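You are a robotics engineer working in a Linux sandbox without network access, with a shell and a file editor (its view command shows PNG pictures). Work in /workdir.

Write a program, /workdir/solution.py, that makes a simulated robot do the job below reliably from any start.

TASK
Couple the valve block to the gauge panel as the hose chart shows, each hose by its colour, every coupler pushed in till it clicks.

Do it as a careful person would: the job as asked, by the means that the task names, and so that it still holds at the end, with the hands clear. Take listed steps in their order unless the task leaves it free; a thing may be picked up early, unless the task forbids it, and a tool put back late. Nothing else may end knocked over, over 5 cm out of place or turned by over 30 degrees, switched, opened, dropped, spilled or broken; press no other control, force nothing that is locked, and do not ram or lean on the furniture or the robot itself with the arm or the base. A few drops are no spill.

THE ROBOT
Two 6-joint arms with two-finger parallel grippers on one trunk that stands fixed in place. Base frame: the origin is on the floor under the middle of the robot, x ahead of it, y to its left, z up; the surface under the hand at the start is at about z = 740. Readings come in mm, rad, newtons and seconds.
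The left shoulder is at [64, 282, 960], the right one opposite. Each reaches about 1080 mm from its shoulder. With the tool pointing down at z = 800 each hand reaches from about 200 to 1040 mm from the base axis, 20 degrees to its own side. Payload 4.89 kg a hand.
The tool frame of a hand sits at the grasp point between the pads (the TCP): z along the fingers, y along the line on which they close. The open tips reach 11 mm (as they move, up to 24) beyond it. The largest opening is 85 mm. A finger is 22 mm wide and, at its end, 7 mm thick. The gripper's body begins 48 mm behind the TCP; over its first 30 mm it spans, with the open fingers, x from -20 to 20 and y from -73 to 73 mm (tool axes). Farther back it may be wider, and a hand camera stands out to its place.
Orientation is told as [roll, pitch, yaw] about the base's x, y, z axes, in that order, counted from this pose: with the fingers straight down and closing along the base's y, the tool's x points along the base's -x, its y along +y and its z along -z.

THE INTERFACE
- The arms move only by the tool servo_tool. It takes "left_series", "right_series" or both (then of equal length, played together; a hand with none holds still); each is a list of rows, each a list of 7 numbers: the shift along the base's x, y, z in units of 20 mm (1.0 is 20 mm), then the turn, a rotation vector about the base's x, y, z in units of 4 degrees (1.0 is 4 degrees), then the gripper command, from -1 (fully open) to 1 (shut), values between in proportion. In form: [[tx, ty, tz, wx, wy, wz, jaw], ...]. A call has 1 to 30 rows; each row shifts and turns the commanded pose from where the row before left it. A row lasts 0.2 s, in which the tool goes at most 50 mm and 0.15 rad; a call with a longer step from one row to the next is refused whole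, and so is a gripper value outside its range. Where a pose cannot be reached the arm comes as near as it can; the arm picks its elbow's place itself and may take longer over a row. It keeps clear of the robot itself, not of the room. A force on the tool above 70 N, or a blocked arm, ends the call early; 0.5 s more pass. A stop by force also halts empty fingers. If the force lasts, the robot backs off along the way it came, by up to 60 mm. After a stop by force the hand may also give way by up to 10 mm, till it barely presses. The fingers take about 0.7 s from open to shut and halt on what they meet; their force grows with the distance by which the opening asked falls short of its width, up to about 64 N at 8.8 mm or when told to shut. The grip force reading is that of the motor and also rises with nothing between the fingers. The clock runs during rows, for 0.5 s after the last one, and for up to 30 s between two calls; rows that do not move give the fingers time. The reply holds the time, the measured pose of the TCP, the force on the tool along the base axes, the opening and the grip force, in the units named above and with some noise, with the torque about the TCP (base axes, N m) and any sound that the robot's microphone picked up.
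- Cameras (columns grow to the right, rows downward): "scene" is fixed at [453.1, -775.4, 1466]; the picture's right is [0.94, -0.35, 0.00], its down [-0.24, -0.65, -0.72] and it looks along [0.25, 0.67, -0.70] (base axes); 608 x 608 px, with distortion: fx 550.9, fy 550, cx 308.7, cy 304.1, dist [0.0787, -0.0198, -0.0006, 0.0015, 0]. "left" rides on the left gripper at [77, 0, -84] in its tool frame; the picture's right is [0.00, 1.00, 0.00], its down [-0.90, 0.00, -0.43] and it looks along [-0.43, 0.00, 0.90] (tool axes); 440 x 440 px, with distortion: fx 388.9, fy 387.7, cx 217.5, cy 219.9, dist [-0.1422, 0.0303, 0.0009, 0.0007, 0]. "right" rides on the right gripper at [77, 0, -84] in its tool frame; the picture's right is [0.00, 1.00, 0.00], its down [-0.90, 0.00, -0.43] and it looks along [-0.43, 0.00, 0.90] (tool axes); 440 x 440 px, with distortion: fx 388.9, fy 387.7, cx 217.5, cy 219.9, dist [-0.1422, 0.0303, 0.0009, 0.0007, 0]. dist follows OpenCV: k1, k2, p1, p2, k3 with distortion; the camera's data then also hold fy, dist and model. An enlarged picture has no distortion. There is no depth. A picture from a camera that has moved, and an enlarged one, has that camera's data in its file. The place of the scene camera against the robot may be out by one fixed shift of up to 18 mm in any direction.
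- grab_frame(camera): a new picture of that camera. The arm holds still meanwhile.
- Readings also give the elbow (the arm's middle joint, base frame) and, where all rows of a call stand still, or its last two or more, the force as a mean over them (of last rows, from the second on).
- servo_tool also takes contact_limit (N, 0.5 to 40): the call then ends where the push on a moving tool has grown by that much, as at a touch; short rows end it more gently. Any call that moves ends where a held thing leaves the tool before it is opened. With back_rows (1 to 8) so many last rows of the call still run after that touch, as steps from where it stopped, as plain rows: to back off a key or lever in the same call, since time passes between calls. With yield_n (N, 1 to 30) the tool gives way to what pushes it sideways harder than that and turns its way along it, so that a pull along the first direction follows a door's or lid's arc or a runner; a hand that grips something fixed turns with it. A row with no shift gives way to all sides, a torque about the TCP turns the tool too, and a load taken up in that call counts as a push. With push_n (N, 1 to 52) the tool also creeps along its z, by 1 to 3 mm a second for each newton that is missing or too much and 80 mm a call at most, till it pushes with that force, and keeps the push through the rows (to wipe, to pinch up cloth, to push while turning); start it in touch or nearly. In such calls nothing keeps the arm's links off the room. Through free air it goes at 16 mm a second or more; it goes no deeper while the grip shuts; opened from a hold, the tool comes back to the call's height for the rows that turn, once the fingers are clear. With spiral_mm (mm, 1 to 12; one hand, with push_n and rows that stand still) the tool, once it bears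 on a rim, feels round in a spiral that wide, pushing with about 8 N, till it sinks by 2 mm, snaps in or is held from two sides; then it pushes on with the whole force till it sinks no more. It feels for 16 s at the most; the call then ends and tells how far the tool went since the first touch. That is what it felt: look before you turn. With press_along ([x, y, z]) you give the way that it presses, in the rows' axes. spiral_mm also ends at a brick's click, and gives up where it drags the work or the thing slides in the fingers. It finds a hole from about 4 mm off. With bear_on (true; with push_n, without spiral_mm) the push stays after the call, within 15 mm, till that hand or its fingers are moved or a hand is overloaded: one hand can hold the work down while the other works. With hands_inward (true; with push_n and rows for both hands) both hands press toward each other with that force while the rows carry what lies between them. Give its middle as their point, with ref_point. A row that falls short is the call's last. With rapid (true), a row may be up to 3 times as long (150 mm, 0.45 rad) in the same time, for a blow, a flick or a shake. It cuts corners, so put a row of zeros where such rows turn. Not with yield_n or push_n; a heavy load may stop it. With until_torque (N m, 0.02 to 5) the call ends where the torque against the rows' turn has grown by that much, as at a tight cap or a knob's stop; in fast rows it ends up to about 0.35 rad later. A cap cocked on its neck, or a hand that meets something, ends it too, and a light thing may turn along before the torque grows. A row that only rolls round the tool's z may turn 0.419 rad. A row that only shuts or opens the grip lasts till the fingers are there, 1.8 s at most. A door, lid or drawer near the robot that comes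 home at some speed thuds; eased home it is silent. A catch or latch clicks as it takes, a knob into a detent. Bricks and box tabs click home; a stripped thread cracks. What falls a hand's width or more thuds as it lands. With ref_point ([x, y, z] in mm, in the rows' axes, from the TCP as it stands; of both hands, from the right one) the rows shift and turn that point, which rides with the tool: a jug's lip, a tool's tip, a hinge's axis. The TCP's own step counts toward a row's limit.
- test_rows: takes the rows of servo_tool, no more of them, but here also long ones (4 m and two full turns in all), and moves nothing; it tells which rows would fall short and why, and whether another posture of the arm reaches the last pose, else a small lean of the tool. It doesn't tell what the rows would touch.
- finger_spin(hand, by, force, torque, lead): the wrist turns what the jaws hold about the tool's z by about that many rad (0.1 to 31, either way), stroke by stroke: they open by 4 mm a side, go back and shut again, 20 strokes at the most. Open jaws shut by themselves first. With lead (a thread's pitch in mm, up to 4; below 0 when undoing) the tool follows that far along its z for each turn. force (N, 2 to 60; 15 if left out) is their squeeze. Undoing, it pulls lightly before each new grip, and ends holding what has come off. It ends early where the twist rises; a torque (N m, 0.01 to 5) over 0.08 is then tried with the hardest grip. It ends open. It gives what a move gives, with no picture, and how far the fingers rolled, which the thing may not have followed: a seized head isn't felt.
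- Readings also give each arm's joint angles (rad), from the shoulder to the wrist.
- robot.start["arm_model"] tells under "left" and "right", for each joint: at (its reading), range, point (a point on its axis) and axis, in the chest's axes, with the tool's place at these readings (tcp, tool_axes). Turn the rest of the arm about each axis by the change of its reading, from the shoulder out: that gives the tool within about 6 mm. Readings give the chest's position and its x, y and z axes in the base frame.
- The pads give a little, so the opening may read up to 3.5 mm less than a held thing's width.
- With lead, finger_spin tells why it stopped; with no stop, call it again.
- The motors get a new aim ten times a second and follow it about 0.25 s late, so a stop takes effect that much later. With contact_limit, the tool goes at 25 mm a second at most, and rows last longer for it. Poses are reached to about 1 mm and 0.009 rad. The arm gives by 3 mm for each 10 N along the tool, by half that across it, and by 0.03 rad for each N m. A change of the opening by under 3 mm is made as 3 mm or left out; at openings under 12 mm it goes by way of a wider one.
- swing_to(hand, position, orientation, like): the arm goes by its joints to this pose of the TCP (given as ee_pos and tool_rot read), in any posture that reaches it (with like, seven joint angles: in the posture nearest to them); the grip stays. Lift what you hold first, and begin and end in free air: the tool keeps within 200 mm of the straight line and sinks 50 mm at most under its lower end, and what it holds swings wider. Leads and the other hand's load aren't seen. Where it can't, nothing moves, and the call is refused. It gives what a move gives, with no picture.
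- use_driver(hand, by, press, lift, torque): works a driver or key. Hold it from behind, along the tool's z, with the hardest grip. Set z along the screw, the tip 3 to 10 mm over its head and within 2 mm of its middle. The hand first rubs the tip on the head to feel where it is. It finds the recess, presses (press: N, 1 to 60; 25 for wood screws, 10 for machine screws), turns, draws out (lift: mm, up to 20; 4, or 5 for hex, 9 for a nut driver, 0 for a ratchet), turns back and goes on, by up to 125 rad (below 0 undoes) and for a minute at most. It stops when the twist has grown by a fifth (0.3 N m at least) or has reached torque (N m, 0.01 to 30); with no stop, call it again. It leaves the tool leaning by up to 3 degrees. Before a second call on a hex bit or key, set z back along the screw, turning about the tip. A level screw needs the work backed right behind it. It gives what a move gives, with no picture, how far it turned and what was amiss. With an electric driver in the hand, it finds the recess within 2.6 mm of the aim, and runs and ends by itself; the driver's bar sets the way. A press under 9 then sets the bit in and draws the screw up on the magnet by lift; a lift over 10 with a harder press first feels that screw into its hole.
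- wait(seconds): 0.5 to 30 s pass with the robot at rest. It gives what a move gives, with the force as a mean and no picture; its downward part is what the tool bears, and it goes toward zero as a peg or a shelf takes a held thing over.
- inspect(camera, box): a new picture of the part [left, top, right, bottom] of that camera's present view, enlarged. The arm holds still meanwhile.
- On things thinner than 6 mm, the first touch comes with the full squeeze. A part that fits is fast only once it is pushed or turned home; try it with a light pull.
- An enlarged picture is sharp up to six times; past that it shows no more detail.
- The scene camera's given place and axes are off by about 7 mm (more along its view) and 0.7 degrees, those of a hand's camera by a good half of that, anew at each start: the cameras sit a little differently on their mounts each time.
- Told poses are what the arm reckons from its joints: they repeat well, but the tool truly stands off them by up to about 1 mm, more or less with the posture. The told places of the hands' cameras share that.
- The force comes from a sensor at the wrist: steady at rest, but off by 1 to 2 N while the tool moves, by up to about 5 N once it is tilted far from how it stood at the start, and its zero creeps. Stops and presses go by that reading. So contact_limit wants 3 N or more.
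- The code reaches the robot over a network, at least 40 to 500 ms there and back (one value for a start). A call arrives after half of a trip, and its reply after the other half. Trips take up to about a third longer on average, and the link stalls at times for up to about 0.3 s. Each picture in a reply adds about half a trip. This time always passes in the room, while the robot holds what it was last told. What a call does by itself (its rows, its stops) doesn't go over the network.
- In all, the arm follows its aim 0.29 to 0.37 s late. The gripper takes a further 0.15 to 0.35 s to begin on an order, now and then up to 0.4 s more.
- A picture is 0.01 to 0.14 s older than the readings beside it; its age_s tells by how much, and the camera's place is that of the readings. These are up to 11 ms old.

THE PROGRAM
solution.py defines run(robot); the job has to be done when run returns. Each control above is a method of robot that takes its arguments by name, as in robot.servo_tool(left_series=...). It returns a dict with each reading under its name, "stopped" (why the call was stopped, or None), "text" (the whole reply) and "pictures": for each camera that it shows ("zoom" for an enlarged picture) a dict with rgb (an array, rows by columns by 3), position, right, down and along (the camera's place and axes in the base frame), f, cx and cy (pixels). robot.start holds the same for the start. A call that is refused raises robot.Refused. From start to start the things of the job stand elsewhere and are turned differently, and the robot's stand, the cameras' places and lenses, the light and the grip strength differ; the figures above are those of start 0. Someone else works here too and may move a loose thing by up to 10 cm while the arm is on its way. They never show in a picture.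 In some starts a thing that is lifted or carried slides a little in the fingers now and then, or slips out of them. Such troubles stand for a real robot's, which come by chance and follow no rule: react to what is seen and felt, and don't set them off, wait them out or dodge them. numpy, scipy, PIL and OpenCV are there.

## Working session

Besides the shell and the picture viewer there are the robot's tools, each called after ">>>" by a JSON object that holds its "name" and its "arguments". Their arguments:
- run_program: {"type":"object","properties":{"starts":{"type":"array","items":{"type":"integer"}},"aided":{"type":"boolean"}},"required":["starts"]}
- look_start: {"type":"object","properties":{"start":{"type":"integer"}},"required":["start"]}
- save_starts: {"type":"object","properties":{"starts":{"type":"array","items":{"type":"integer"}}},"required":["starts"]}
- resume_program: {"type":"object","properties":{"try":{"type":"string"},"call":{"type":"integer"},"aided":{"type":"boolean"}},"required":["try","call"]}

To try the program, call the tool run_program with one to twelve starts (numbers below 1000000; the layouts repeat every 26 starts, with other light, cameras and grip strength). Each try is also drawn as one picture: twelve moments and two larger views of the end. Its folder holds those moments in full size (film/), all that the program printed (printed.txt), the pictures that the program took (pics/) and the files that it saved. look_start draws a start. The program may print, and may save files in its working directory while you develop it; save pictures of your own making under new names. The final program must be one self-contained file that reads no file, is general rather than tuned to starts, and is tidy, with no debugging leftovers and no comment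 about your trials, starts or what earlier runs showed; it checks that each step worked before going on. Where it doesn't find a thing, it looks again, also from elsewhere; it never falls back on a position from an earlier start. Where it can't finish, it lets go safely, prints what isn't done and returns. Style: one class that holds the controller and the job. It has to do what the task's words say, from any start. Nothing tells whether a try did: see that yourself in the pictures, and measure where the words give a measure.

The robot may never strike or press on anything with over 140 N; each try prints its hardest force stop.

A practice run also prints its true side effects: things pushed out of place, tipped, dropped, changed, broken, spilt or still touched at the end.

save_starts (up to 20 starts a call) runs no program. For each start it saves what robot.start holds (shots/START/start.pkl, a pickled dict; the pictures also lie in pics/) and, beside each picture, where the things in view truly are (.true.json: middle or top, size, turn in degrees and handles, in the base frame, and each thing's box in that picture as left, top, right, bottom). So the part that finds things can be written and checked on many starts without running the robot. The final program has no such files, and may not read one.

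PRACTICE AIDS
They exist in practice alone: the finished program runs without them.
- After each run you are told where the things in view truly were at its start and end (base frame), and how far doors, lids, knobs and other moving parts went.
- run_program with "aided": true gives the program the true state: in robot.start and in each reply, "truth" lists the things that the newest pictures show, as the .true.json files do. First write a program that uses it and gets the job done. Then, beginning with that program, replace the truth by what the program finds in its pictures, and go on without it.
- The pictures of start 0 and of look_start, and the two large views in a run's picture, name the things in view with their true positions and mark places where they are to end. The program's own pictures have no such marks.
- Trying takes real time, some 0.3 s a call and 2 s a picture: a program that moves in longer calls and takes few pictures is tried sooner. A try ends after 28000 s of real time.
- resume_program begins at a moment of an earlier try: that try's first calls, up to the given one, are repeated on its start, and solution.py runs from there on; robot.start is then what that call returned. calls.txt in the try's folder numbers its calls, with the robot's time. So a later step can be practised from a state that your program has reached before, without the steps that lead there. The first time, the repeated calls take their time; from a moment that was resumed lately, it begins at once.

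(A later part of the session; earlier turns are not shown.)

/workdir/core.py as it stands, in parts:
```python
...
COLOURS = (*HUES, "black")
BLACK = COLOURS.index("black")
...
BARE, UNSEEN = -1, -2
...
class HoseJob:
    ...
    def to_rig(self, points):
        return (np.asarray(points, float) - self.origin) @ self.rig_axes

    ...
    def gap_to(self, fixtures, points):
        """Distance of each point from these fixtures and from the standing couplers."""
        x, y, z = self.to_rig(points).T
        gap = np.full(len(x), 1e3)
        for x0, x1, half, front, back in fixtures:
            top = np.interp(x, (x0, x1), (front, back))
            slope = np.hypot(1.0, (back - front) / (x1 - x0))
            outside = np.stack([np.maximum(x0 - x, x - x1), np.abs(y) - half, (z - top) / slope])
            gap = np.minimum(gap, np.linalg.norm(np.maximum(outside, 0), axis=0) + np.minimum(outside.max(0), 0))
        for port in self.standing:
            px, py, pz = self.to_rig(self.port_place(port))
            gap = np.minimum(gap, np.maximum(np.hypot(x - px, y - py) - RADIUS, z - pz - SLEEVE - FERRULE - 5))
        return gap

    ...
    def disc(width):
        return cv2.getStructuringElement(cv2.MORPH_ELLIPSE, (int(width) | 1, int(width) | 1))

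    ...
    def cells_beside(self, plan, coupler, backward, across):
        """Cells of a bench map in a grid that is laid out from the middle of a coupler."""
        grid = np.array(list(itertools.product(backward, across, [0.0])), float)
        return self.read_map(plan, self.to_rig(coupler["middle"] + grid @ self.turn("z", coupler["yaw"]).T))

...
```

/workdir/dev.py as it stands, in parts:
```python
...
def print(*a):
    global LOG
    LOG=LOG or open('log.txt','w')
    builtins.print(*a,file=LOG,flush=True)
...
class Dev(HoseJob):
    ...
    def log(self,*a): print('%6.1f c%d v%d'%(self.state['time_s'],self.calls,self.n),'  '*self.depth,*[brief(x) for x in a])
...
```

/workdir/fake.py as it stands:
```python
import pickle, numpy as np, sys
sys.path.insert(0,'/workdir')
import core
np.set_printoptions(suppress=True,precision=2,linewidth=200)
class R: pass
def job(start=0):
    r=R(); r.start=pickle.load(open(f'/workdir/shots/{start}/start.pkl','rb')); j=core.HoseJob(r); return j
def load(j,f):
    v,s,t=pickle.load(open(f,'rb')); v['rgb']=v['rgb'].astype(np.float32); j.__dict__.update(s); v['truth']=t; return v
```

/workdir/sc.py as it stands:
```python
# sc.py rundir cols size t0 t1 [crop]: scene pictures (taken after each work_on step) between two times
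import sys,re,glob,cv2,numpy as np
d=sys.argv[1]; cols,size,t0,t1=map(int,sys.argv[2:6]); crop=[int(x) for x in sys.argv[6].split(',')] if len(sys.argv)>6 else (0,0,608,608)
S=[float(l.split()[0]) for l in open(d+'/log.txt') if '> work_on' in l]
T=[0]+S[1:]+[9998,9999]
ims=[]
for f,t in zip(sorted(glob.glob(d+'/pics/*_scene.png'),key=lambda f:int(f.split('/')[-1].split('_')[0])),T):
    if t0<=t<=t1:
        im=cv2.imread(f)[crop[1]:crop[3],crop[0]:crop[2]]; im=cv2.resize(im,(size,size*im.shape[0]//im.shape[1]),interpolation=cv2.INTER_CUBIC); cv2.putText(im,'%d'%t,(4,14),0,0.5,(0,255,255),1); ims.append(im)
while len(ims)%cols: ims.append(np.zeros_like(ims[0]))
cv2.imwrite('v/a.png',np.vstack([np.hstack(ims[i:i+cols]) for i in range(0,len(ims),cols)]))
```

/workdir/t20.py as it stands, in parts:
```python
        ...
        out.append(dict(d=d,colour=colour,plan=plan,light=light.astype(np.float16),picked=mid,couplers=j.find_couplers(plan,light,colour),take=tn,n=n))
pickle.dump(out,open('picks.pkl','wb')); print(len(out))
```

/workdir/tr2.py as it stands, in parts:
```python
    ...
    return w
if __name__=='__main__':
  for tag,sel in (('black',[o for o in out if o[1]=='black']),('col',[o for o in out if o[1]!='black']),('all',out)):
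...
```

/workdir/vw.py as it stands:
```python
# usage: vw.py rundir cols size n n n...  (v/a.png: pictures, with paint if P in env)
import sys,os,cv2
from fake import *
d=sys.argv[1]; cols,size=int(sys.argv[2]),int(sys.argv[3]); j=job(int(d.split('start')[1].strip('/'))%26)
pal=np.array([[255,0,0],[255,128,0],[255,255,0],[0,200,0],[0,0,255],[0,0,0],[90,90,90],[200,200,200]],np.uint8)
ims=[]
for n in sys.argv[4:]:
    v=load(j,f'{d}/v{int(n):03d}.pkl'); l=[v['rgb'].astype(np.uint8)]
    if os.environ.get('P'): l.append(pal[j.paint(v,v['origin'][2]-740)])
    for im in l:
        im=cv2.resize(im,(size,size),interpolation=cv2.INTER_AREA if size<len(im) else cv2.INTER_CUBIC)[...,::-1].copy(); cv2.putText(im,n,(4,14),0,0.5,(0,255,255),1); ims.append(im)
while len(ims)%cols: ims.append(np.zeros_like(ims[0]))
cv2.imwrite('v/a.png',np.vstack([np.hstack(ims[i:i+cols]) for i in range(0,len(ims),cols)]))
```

```bash
cd /workdir && cat > t21.py <<'EOF'
from fake import *
from core import *
import cv2
P=pickle.load(open('picks.pkl','rb'))
def free_run(j,plan,light,c):
    k=COLOURS.index(c['colour'])
    own=plan==k
    if c['colour']=='black': own|=(plan==BARE)&(light<np.log(0.63))
    others=(plan>BARE)&(plan!=k)&(plan!=BLACK)
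    if c['colour']!='black':
        others|=cv2.morphologyEx((plan==BLACK).astype(np.uint8),cv2.MORPH_OPEN,j.disc(3))>0
    near,cut=(cv2.dilate(m.astype(np.uint8),j.disc(9))>0 for m in (own,others))
    pieces=cv2.connectedComponents((own|near&~cut).astype(np.uint8),connectivity=4)[1]
    ids=j.cells_beside(pieces,c,range(33,44,2),range(-4,5,2)); ids=ids[ids>0]
    if not len(ids): return 0,None
    piece=pieces==np.bincount(ids).argmax()
    return piece.sum()/15.,piece
if __name__=='__main__':
  for i,p in enumerate(P):
    s=int(p['d'].split('start')[1]); j=job(s%26); load(j,f"{p['d']}/v{p['n']:03d}.pkl")
    runs=[(free_run(j,p['plan'],p['light'].astype(float),c)[0],np.linalg.norm(c['middle']-p['picked'])<20,c['score']) for c in p['couplers'][:3]]
    print(i,p['d'][5:],s%26,p['colour'],' '.join('%s%d(%.0f)'%('*' if b else '',a,c) for a,b,c in runs))
EOF
python t21.py > t21.txt; sort -k3,3n -k4,4 t21.txt | awk '{k=$3" "$4; if(k!=pk){printf "\n%s:",k; pk=k}; printf " [%s]",$1; for(i=5;i<=NF;i++) printf " %s",$i}' | cut -c1-220
```

```text
0 black: [145] *597(5) 597(5) [247] *501(5) 501(1) [73] 592(6) *592(5)
0 blue: [143] *137(4) 37(3) [245] 136(4) *40(4) [71] 38(4) *137(4)
0 green: [146] *403(4) 403(2) [248] *410(3) [74] *400(4) 400(2)
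0 orange: [142] *525(4) 525(4) [244] *506(4) 506(4) [70] 523(4) *523(3)
0 red: [144] *220(4) 220(3) [246] *219(5) 219(4) [72] *220(4) 222(3)
0 yellow: [141] *509(4) 509(3) [243] *509(4) 509(3) [69] *511(4) 511(3)
1 black: [251] *471(4) 471(3) [3] 596(5) *596(5) 223(-1) [77] *591(5) 591(5)
1 blue: [253] *467(4) 467(4) [79] *461(5) 461(4)
1 green: [252] *240(3) 151(2) [78] *239(2) 150(1)
1 orange: [0] 35(4) *96(4) [249] *87(4) 35(3) [75] *34(4) 96(4)
1 red: [2] 45(4) *387(4) [254] *495(4) 495(4) [80] *459(5) 459(3)
1 yellow: [1] *150(3) 210(2) [250] *156(3) 213(2) [76] 210(3) *152(3)
2 black: [259] *649(5) 649(5) [7] *542(5) 542(5)
2 blue: [257] 65(3) *75(3) [6] *74(3) 64(3)
2 green: [260] *176(2) 203(2) [9] *170(3) 192(2)
2 orange: [256] *501(5) 501(4) [4] *513(5) 513(4)
2 red: [258] 475(5) *475(4) [5] *480(4) 480(4)
2 yellow: [255] *76(3) 76(3) [8] *81(4) 81(3)
3 black: [263] *627(5) 627(4) [83] 617(3) *617(3)
3 blue: [265] *465(4) 465(3) [85] *465(4) 465(3)
3 green: [264] *416(3) 416(2) [84] *426(3) 426(3)
3 orange: [261] *515(4) 515(3) [81] *498(4) 498(3)
3 red: [266] 495(4) *495(4) [86] *495(4) 495(3)
3 yellow: [262] 527(4) *527(3) [82] 513(4) *513(3)
4 black: [12] *223(6) 223(4) [269] *225(4) 225(3) [89] *229(5) 222(4)
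4 blue: [15] *37(2) [271] *461(4) 461(3) [91] *461(4) 461(3)
4 green: [14] *428(3) 428(3) [270] *419(2) 419(2) [90] *424(3) 424(3)
4 orange: [11] *242(5) 161(4) [268] 189(4) *242(4) [88] *240(4) 161(4)
4 red: [13] 484(5) *484(4) [272] *484(4) 484(3) [92] 476(5) *476(4)
4 yellow: [10] *55(3) 281(3) [267] *289(3) 55(3) [87] *289(3) 51(3)
5 black: [150] *623(5) 623(5) [19] *641(5) 641(4) [276] *662(3) 662(3) [96] 632(5) *632(4)
5 blue: [149] *188(3) 188(-2) [18] *358(2) 358(1) [275] *147(3) [95] *183(1) *204(1)
5 green: [152] *392(2) 392(1) [21] 395(2) *395(2) [278] *404(2) 404(1) [98] *398(1) 398(1)
5 orange: [147] *205(3) 190(3) [16] *193(3) 204(2) [273] *198(4) 183(3) [93] *191(3) 203(3)
5 red: [151] *398(3) 63(1) [20] *398(3) 64(1) [277] *391(4) 64(4) [97] *398(2) 64(2)
5 yellow: [148] *186(4) 207(4) [17] *187(4) 208(4) [274] *209(4) 187(4) [94] *186(4) 207(4)
6 black: [101] 189(5) *208(5) [281] *222(4) 159(4)
6 blue: [102] *472(3) 472(3) [282] *412(4) 412(3)
6 green: [104] *409(1) 409(1) [284] *431(3) 431(1)
6 orange: [279] 503(5) *503(4) [99] *515(5) 515(5)
6 red: [103] *484(4) 484(3) [283] *481(5) 481(4)
6 yellow: [100] *515(5) 515(3) [280] *512(4) 512(3)
7 black: [107] *517(5) 517(4) [157] *577(5) 577(3) [27] 628(5) *628(4)
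7 blue: [109] *198(3) 172(3) [156] *198(3) 162(1) [26] *199(3) 160(2)
7 green: [108] *382(3) 382(2) [155] *380(3) 380(2) [25] *412(3) 412(2)
7 orange: [105] *515(4) 515(3) [153] *273(5) 237(3) [22] *514(5) 514(4)
7 red: [110] *490(4) 490(3) [158] *490(4) 490(3) [24] *474(4) 474(3)
7 yellow: [106] *519(3) 519(3) [154] *520(3) 520(3) [23] 521(3) *521(3)
8 black: [161] *600(4) 600(4)
8 blue: [163] *462(4) 462(4)
8 green: [162] *439(3) 439(3)
8 orange: [160] *491(5) 491(4)
8 red: [164] 450(5) *450(5)
8 yellow: [159] *40(3) 25(2) 352(-1)
9 black: [113] *285(3) 293(3) [167] *285(4) 294(2) [30] *286(4) 295(3)
9 blue: [114] *195(3) 196(2) [168] *197(3) 200(2) [32] *195(3) 198(2)
9 green: [116] *430(3) 430(2) [170] *429(3) 429(3)
9 orange: [112] *507(5) 507(4) [166] *507(5) 507(3) [29] *507(5) 507(4)
9 red: [115] *243(4) 220(3) [169] *242(4) 220(4) [31] *222(4) 240(3)
9 yellow: [111] *322(3) 175(2) [165] 177(3) *322(3) [28] *316(3) 174(3)
10 black: [35] 606(5) *606(4)
10 blue: [38] *458(4) 458(4)
10 green: [37] *400(2) 400(2)
10 orange: [33] *519(4) 519(4)
10 red: [36] 194(3) *208(3)
10 yellow: [34] 431(3) *431(3)
11 black: [173] 641(5) *641(4)
11 blue: [175] *468(4) 468(4)
11 green: [174] 197(2) *187(2)
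11 orange: [172] *513(4) 513(4)
11 red: [176] 491(5) *491(4)
11 yellow: [171] *272(4) 182(3)
12 black: [119] *647(5) 647(5) [179] 645(5) *645(5) 166(-2) [41] *641(6) 641(3) 239(-2)
12 blue: [120] *457(4) 457(3) [180] *459(4) 459(3) [43] *460(4) 460(3)
12 green: [122] *433(2) 433(2) [182] 432(3) *432(2) [44] *349(2) 6(-1)
12 orange: [117] 505(6) *505(4) [177] *509(5) 509(5) [39] 512(5) *512(4)
12 red: [121] *498(4) 498(3) [181] *495(4) 495(3) [42] *494(5) 494(4)
12 yellow: [118] *222(4) 149(3) [178] *221(3) 149(2) [40] *224(3) 148(2)
13 black: [124] *173(5) 460(4) [47] *173(5) 471(4)
13 blue: [126] *470(4) 470(3) [49] *23(2) 422(2)
13 green: [128] *189(3) 206(2) [50] *207(2) 190(2)
13 orange: [125] *201(3) 164(3) [48]
13 red: [127] 228(4) *33(3) [46] *151(4) 318(3)
13 yellow: [123] *223(4) 271(3) [45] 280(3) *218(3)
14 black: [183] *210(4) 208(4)
14 blue: [186] 455(5) *455(4)
14 green: [188] *434(3) 434(2)
14 orange: [184] *63(5) 41(4)
14 red: [187] 478(5) *478(5)
14 yellow: [185] 212(3) *195(2)
15 black: [131] *615(4) 615(4) [53] 611(4) *611(4)
15 blue: [132] *468(4) 468(3) [55] 462(3) *462(-2)
15 green: [134] *432(2) 432(2) [56] 429(2) *429(2)
15 orange: [130] *276(5) 190(3) [51] *275(4) 188(4)
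15 red: [133] 473(5) *473(5) [52] 476(5) *476(5)
15 yellow: [129] *30(4) 102(4) [54] *29(3) 97(3)
16 black: [191] *634(4) 634(4)
16 blue: [192] *463(4) 463(3)
16 green: [194] *416(2) 416(2)
16 orange: [189] 415(5) *58(4)
16 red: [193] *497(3) 497(3)
16 yellow: [190] *320(3) 167(2)
17 black: [196] *652(4) 652(4)
17 blue: [199] *457(4) 457(4)
17 green: [198] *376(3) 376(3)
17 orange: [195] *281(3) 198(3)
17 red: [200] 481(5) *481(4)
17 yellow: [197] 507(3) *507(3)
18 black: [59] *611(5) 611(5)
18 blue: [61] 197(3) *188(3)
18 green: [62] *416(2) 416(2)
18 orange: [57] 156(5) *50(4)
18 red: [60] 375(5) *62(4)
18 yellow: [58] *123(4) 79(3)
19 black: [205] 470(0) *470(0)
19 blue: [203] *142(4) 310(4)
19 green: [206] *429(2) 429(2)
19 orange: [201] *508(5) 508(4)
19 red: [204] 493(5) *493(4)
19 yellow: [202] *494(4) 494(3)
20 black: [216] 614(5) *614(4)
20 blue: [217] *228(4) 226(2)
20 green: [215] *394(3) 394(2)
20 orange: [214] *198(4) 195(3)
20 red: [218] 503(4) *503(4)
20 yellow: [213] *527(4) 527(3)
21 black: [137] *628(5) 628(3) [209] *623(5) 623(3) [66] *627(4) 627(3)
21 blue: [139] *462(4) 462(3) [211] *466(3) 466(3) [68] *463(4) 463(3)
21 green: [138] *173(3) 196(2) [210] *173(3) 195(2) [67] *173(2) 195(2)
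21 orange: [135] *34(4) 94(4) [207] *35(5) 94(4) [63] 34(4) *94(4)
21 red: [140] 353(5) *91(4) [212] 325(5) *84(4) [65] 473(5) *473(4)
21 yellow: [136] 25(3) *462(3) [208] 25(3) *462(3) [64] 27(3) *462(2)
22 black: [219] 621(3) *621(3) 621(1)
22 blue: [223] 462(3) *462(3)
22 green: [222] *435(2) 435(2)
22 orange: [221] *87(3) 327(2)
22 red: [224] 234(4) *234(3)
22 yellow: [220] *232(3) 241(2)
23 black: [227] 602(5) *602(4)
23 blue: [229] *461(5) 461(4)
23 green: [228] *109(1) 149(1)
23 orange: [226] *485(2) 485(2) 485(-2)
23 red: [230] *365(3) 365(1)
23 yellow: [225] *513(4) 513(4)
24 black: [233] 543(5) *543(5)
24 blue: [235] 465(4) *465(3)
24 green: [234] *393(3) 393(3)
24 orange: [231] 515(6) *515(5)
24 red: [236] *230(5) 242(4)
24 yellow: [232] *222(3) 231(3)
25 black: [239] 626(5) *626(5)
25 blue: [241] *465(4) 465(3)
25 green: [240] *195(1) 194(1)
25 orange: [238] *503(4) 503(4)
25 red: [242] 492(3) *492(3)
25 yellow: [237] *50(5) 429(3)
```

```bash
cd /workdir && cat > t22.py <<'EOF'
from t21 import *
pal=np.array([[255,0,0],[255,128,0],[255,255,0],[0,200,0],[0,0,255],[0,0,0],[90,90,90],[200,200,200]],np.uint8)
ims=[]
for i in map(int,sys.argv[2:]):
    p=P[i]; s=int(p['d'].split('start')[1]); j=job(s%26); load(j,f"{p['d']}/v{p['n']:03d}.pkl")
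    side=j.side[p['colour']]
    im=pal[p['plan']].copy()
    for c in p['couplers'][:3]:
        x,y,_=j.to_rig(c['middle']); pk=np.linalg.norm(c['middle']-p['picked'])<20
        cv2.circle(im,(int(y+640),int(x+165)),22,(255,0,255) if pk else (0,255,255),2)
    im=im[:400,640+120:1280] if side>0 else im[:400,:520]
    im=np.ascontiguousarray(im[::-1,::-1,::-1]); cv2.putText(im,f"{i} L{s%26} s{s} {p['colour']}",(4,16),0,0.6,(255,255,255),2); ims.append(im)
cols=int(sys.argv[1])
while len(ims)%cols: ims.append(np.zeros_like(ims[0]))
cv2.imwrite('v/a.png',np.vstack([np.hstack(ims[i:i+cols]) for i in range(0,len(ims),cols)]))
EOF
python t22.py 3 143 245 71 148 17 274 118 178 40
```

```text
(no output)
```

View /workdir/v/a.png

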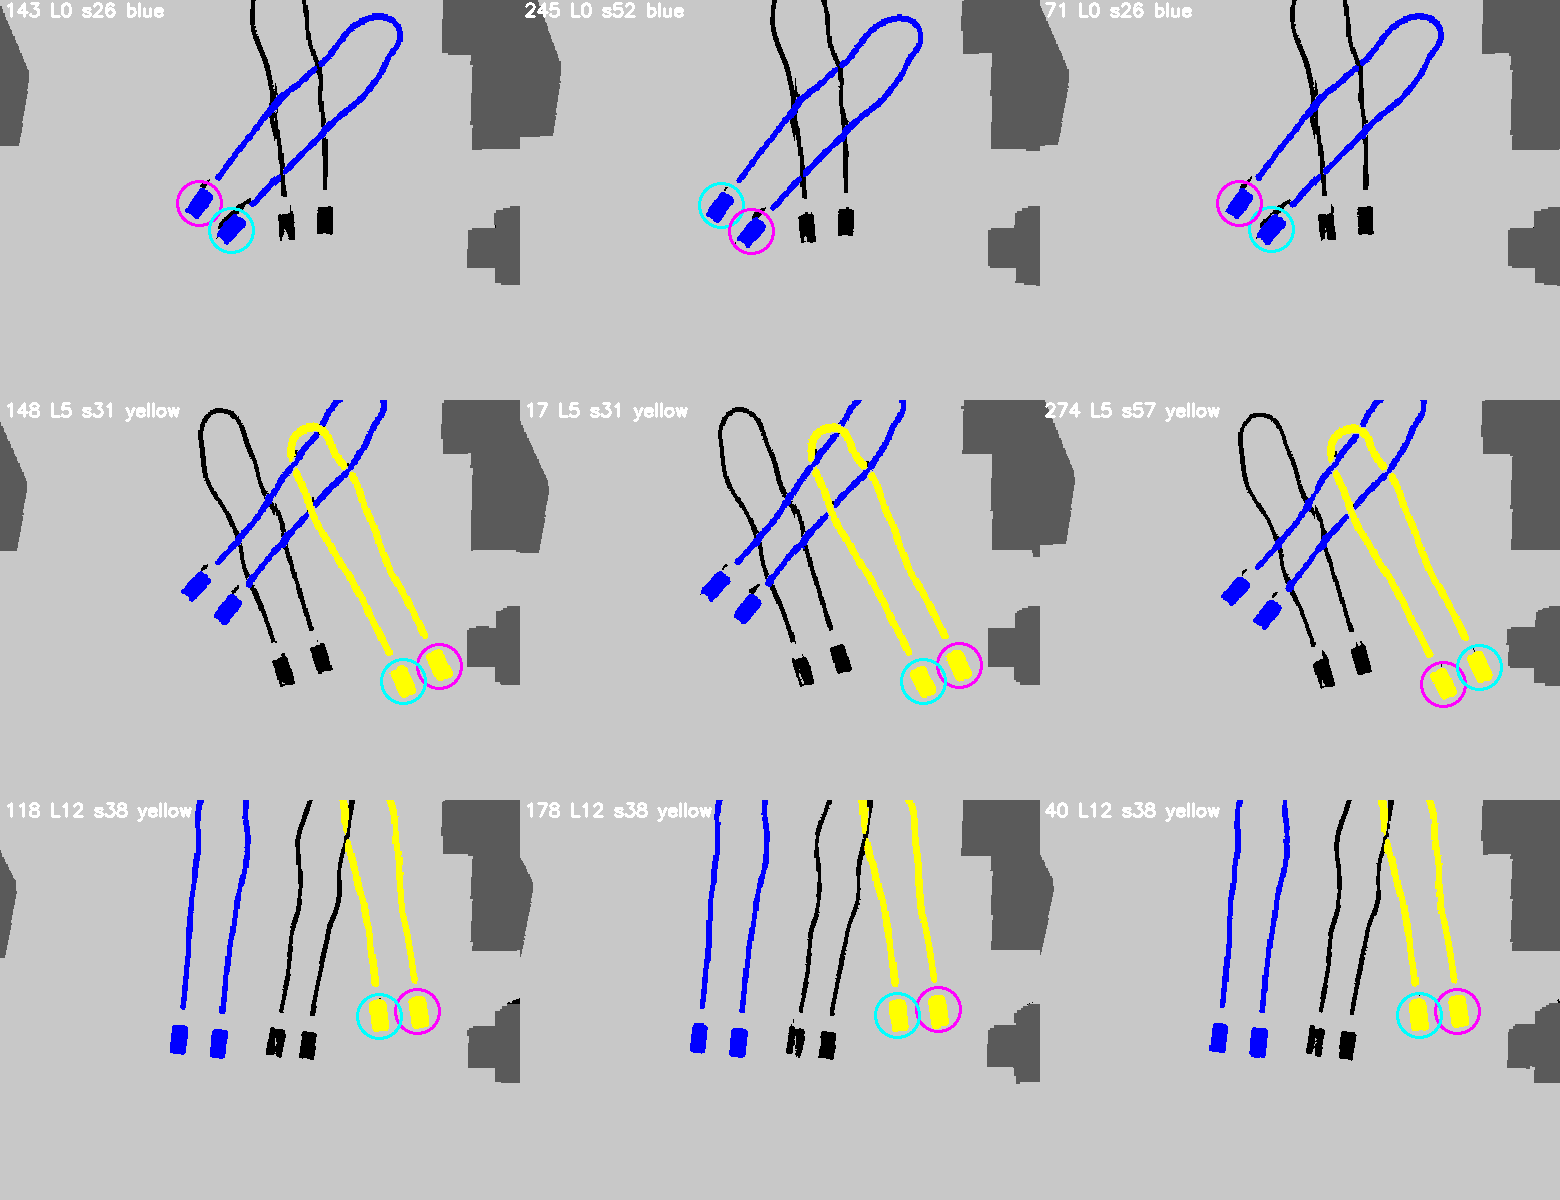

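```bash
cd /workdir && grep -n "take_hanging\|> hoist\|work_on\|HEARD" runs/027_start57/log.txt | head -24; grep -n "take_hanging\|> hoist\|work_on\|HEARD" runs/027_start52/log.txt | head -34; python vw.py runs/027_start57 3 520 41 42 45 46 47 48
```

```text
5:  69.7 c43 v18  > work_on orange
9:  92.5 c61 v25  < work_on True cpu 1.52
10:  92.5 c61 v25  > work_on orange
11:  92.5 c61 v25    > hoist right
13: 132.1 c64 v25    > take_hanging left [ 671.3 -314.8  901.2]
23: 162.4 c82 v32  < work_on True cpu 0.73
24: 162.4 c82 v32  > work_on orange
41: 193.5 c99 v33        HEARD snap
48: 204.4 c105 v33  < work_on True cpu 0.14
49: 204.4 c105 v33  > work_on orange
63: 240.0 c121 v34        HEARD snap
70: 250.7 c127 v34  < work_on True cpu 0.12
71: 250.7 c127 v34  > work_on yellow
75: 294.7 c149 v41  < work_on True cpu 1.83
76: 294.7 c149 v41  > work_on yellow
77: 294.7 c149 v41    > hoist left
79: 331.0 c152 v41    > take_hanging right [700.5 270.  901.2]
89: 360.8 c170 v48  < work_on True cpu 0.70
90: 360.8 c170 v48  > work_on yellow
109: 398.3 c188 v49        HEARD snap
116: 409.3 c194 v49  < work_on True cpu 0.15
117: 409.3 c194 v49  > work_on yellow
131: 444.2 c210 v50        HEARD snap
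138: 454.8 c216 v50  < work_on True cpu 0.12
5:  61.7 c44 v18  > work_on yellow
9:  85.0 c64 v25  < work_on True cpu 1.60
10:  85.0 c64 v25  > work_on yellow
11:  85.0 c64 v25    > hoist left
13: 122.4 c67 v25    > take_hanging right [699.7 270.1 900.1]
23: 148.4 c85 v32  < work_on True cpu 0.69
24: 148.4 c85 v32  > work_on yellow
38: 170.9 c99 v33        HEARD snap
45: 181.3 c105 v33  < work_on True cpu 0.13
46: 181.3 c105 v33  > work_on yellow
61: 215.6 c122 v34        HEARD snap
68: 225.2 c128 v34  < work_on True cpu 0.12
69: 225.2 c128 v34  > work_on orange
73: 267.5 c151 v41  < work_on True cpu 1.96
74: 267.5 c151 v41  > work_on orange
75: 267.5 c151 v41    > hoist right
77: 301.8 c154 v41    > take_hanging left [ 671.3 -314.7  900.1]
87: 327.6 c172 v48  < work_on True cpu 0.75
88: 327.6 c172 v48  > work_on orange
105: 355.6 c189 v49        HEARD snap
112: 365.6 c195 v49  < work_on True cpu 0.15
113: 365.6 c195 v49  > work_on orange
129: 402.3 c213 v50        HEARD snap
136: 413.7 c219 v50  < work_on True cpu 0.14
137: 413.7 c219 v50  > work_on blue
141: 450.8 c242 v57  < work_on True cpu 1.93
142: 450.8 c242 v57  > work_on blue
143: 450.8 c242 v57    > hoist left
145: 487.3 c245 v57    > take_hanging right [699.7 270.1 900.1]
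155: 513.7 c263 v64  < work_on True cpu 0.66
156: 513.7 c263 v64  > work_on blue
174: 543.2 c281 v65        HEARD snap
181: 553.1 c287 v65  < work_on True cpu 0.13
182: 553.1 c287 v65  > work_on blue
```

View /workdir/v/a.png

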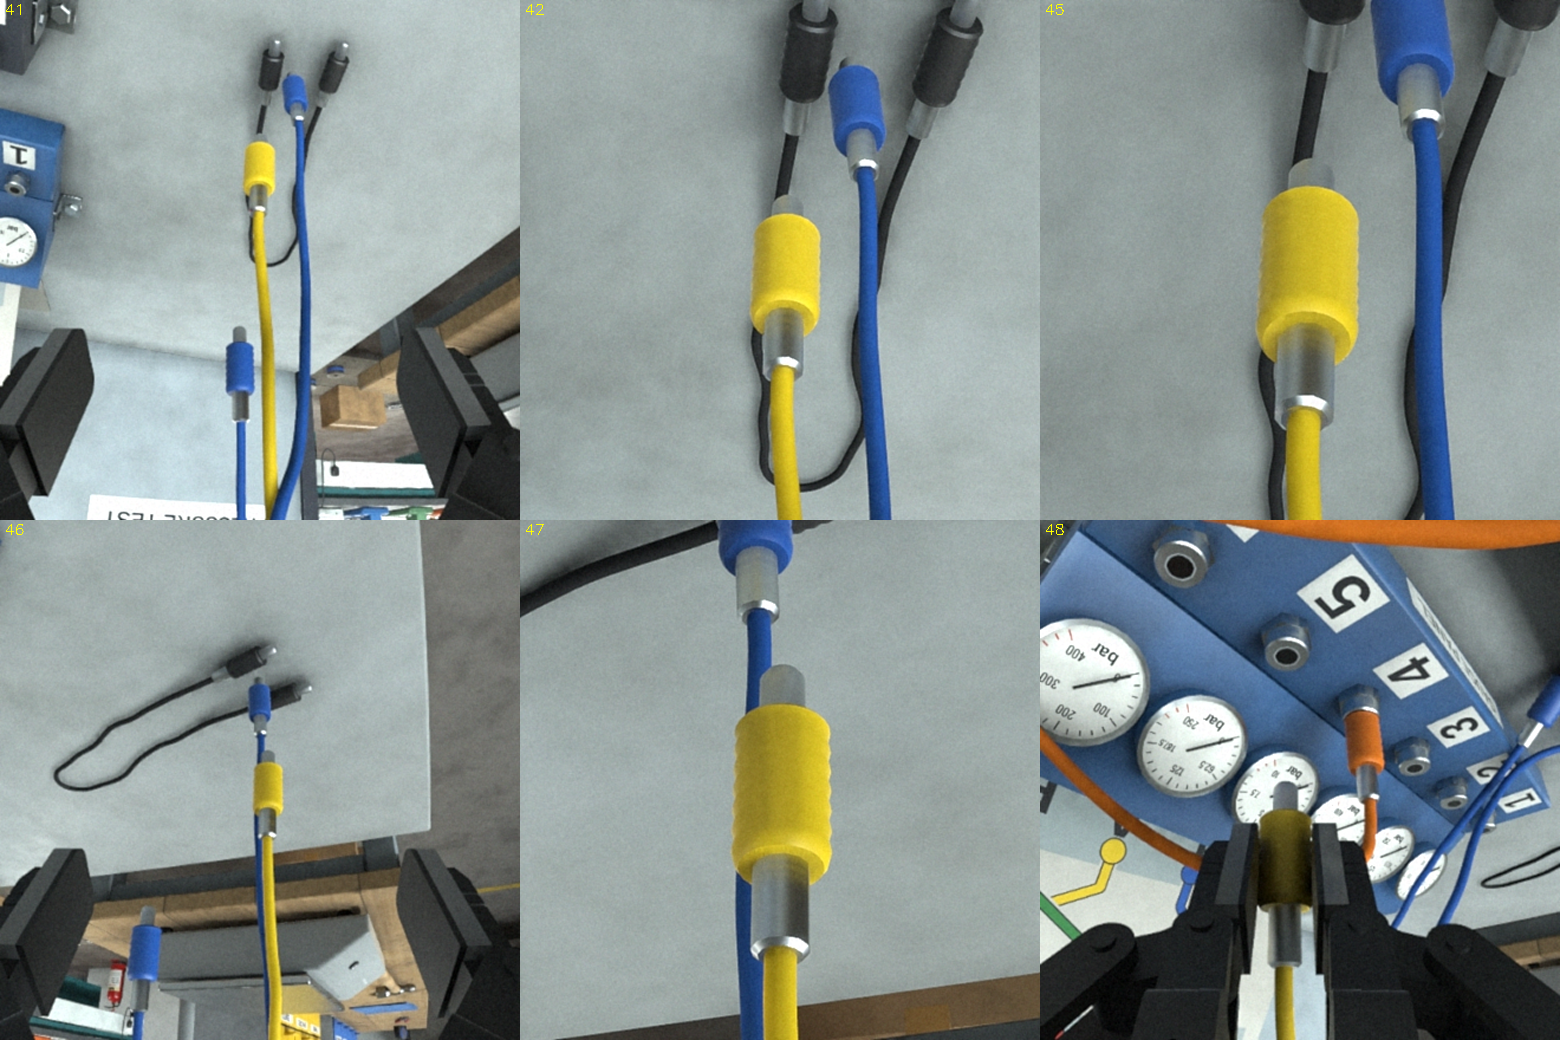

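```bash
cd /workdir && python vw.py runs/027_start52 3 520 57 62 64 && cp v/a.png v/b.png && python sc.py runs/027_start52 3 520 440 600 250,80,560,390 && cp v/a.png v/c.png && python sc.py runs/027_start57 3 520 280 460 250,80,560,390 && python - <<'EOF'
import cv2,numpy as np
a=[cv2.imread(f'/workdir/v/{n}.png') for n in 'bca']
cv2.imwrite('/workdir/v/a.png',np.vstack([x[:520] for x in a]))
EOF
```

```text
(no output)
```

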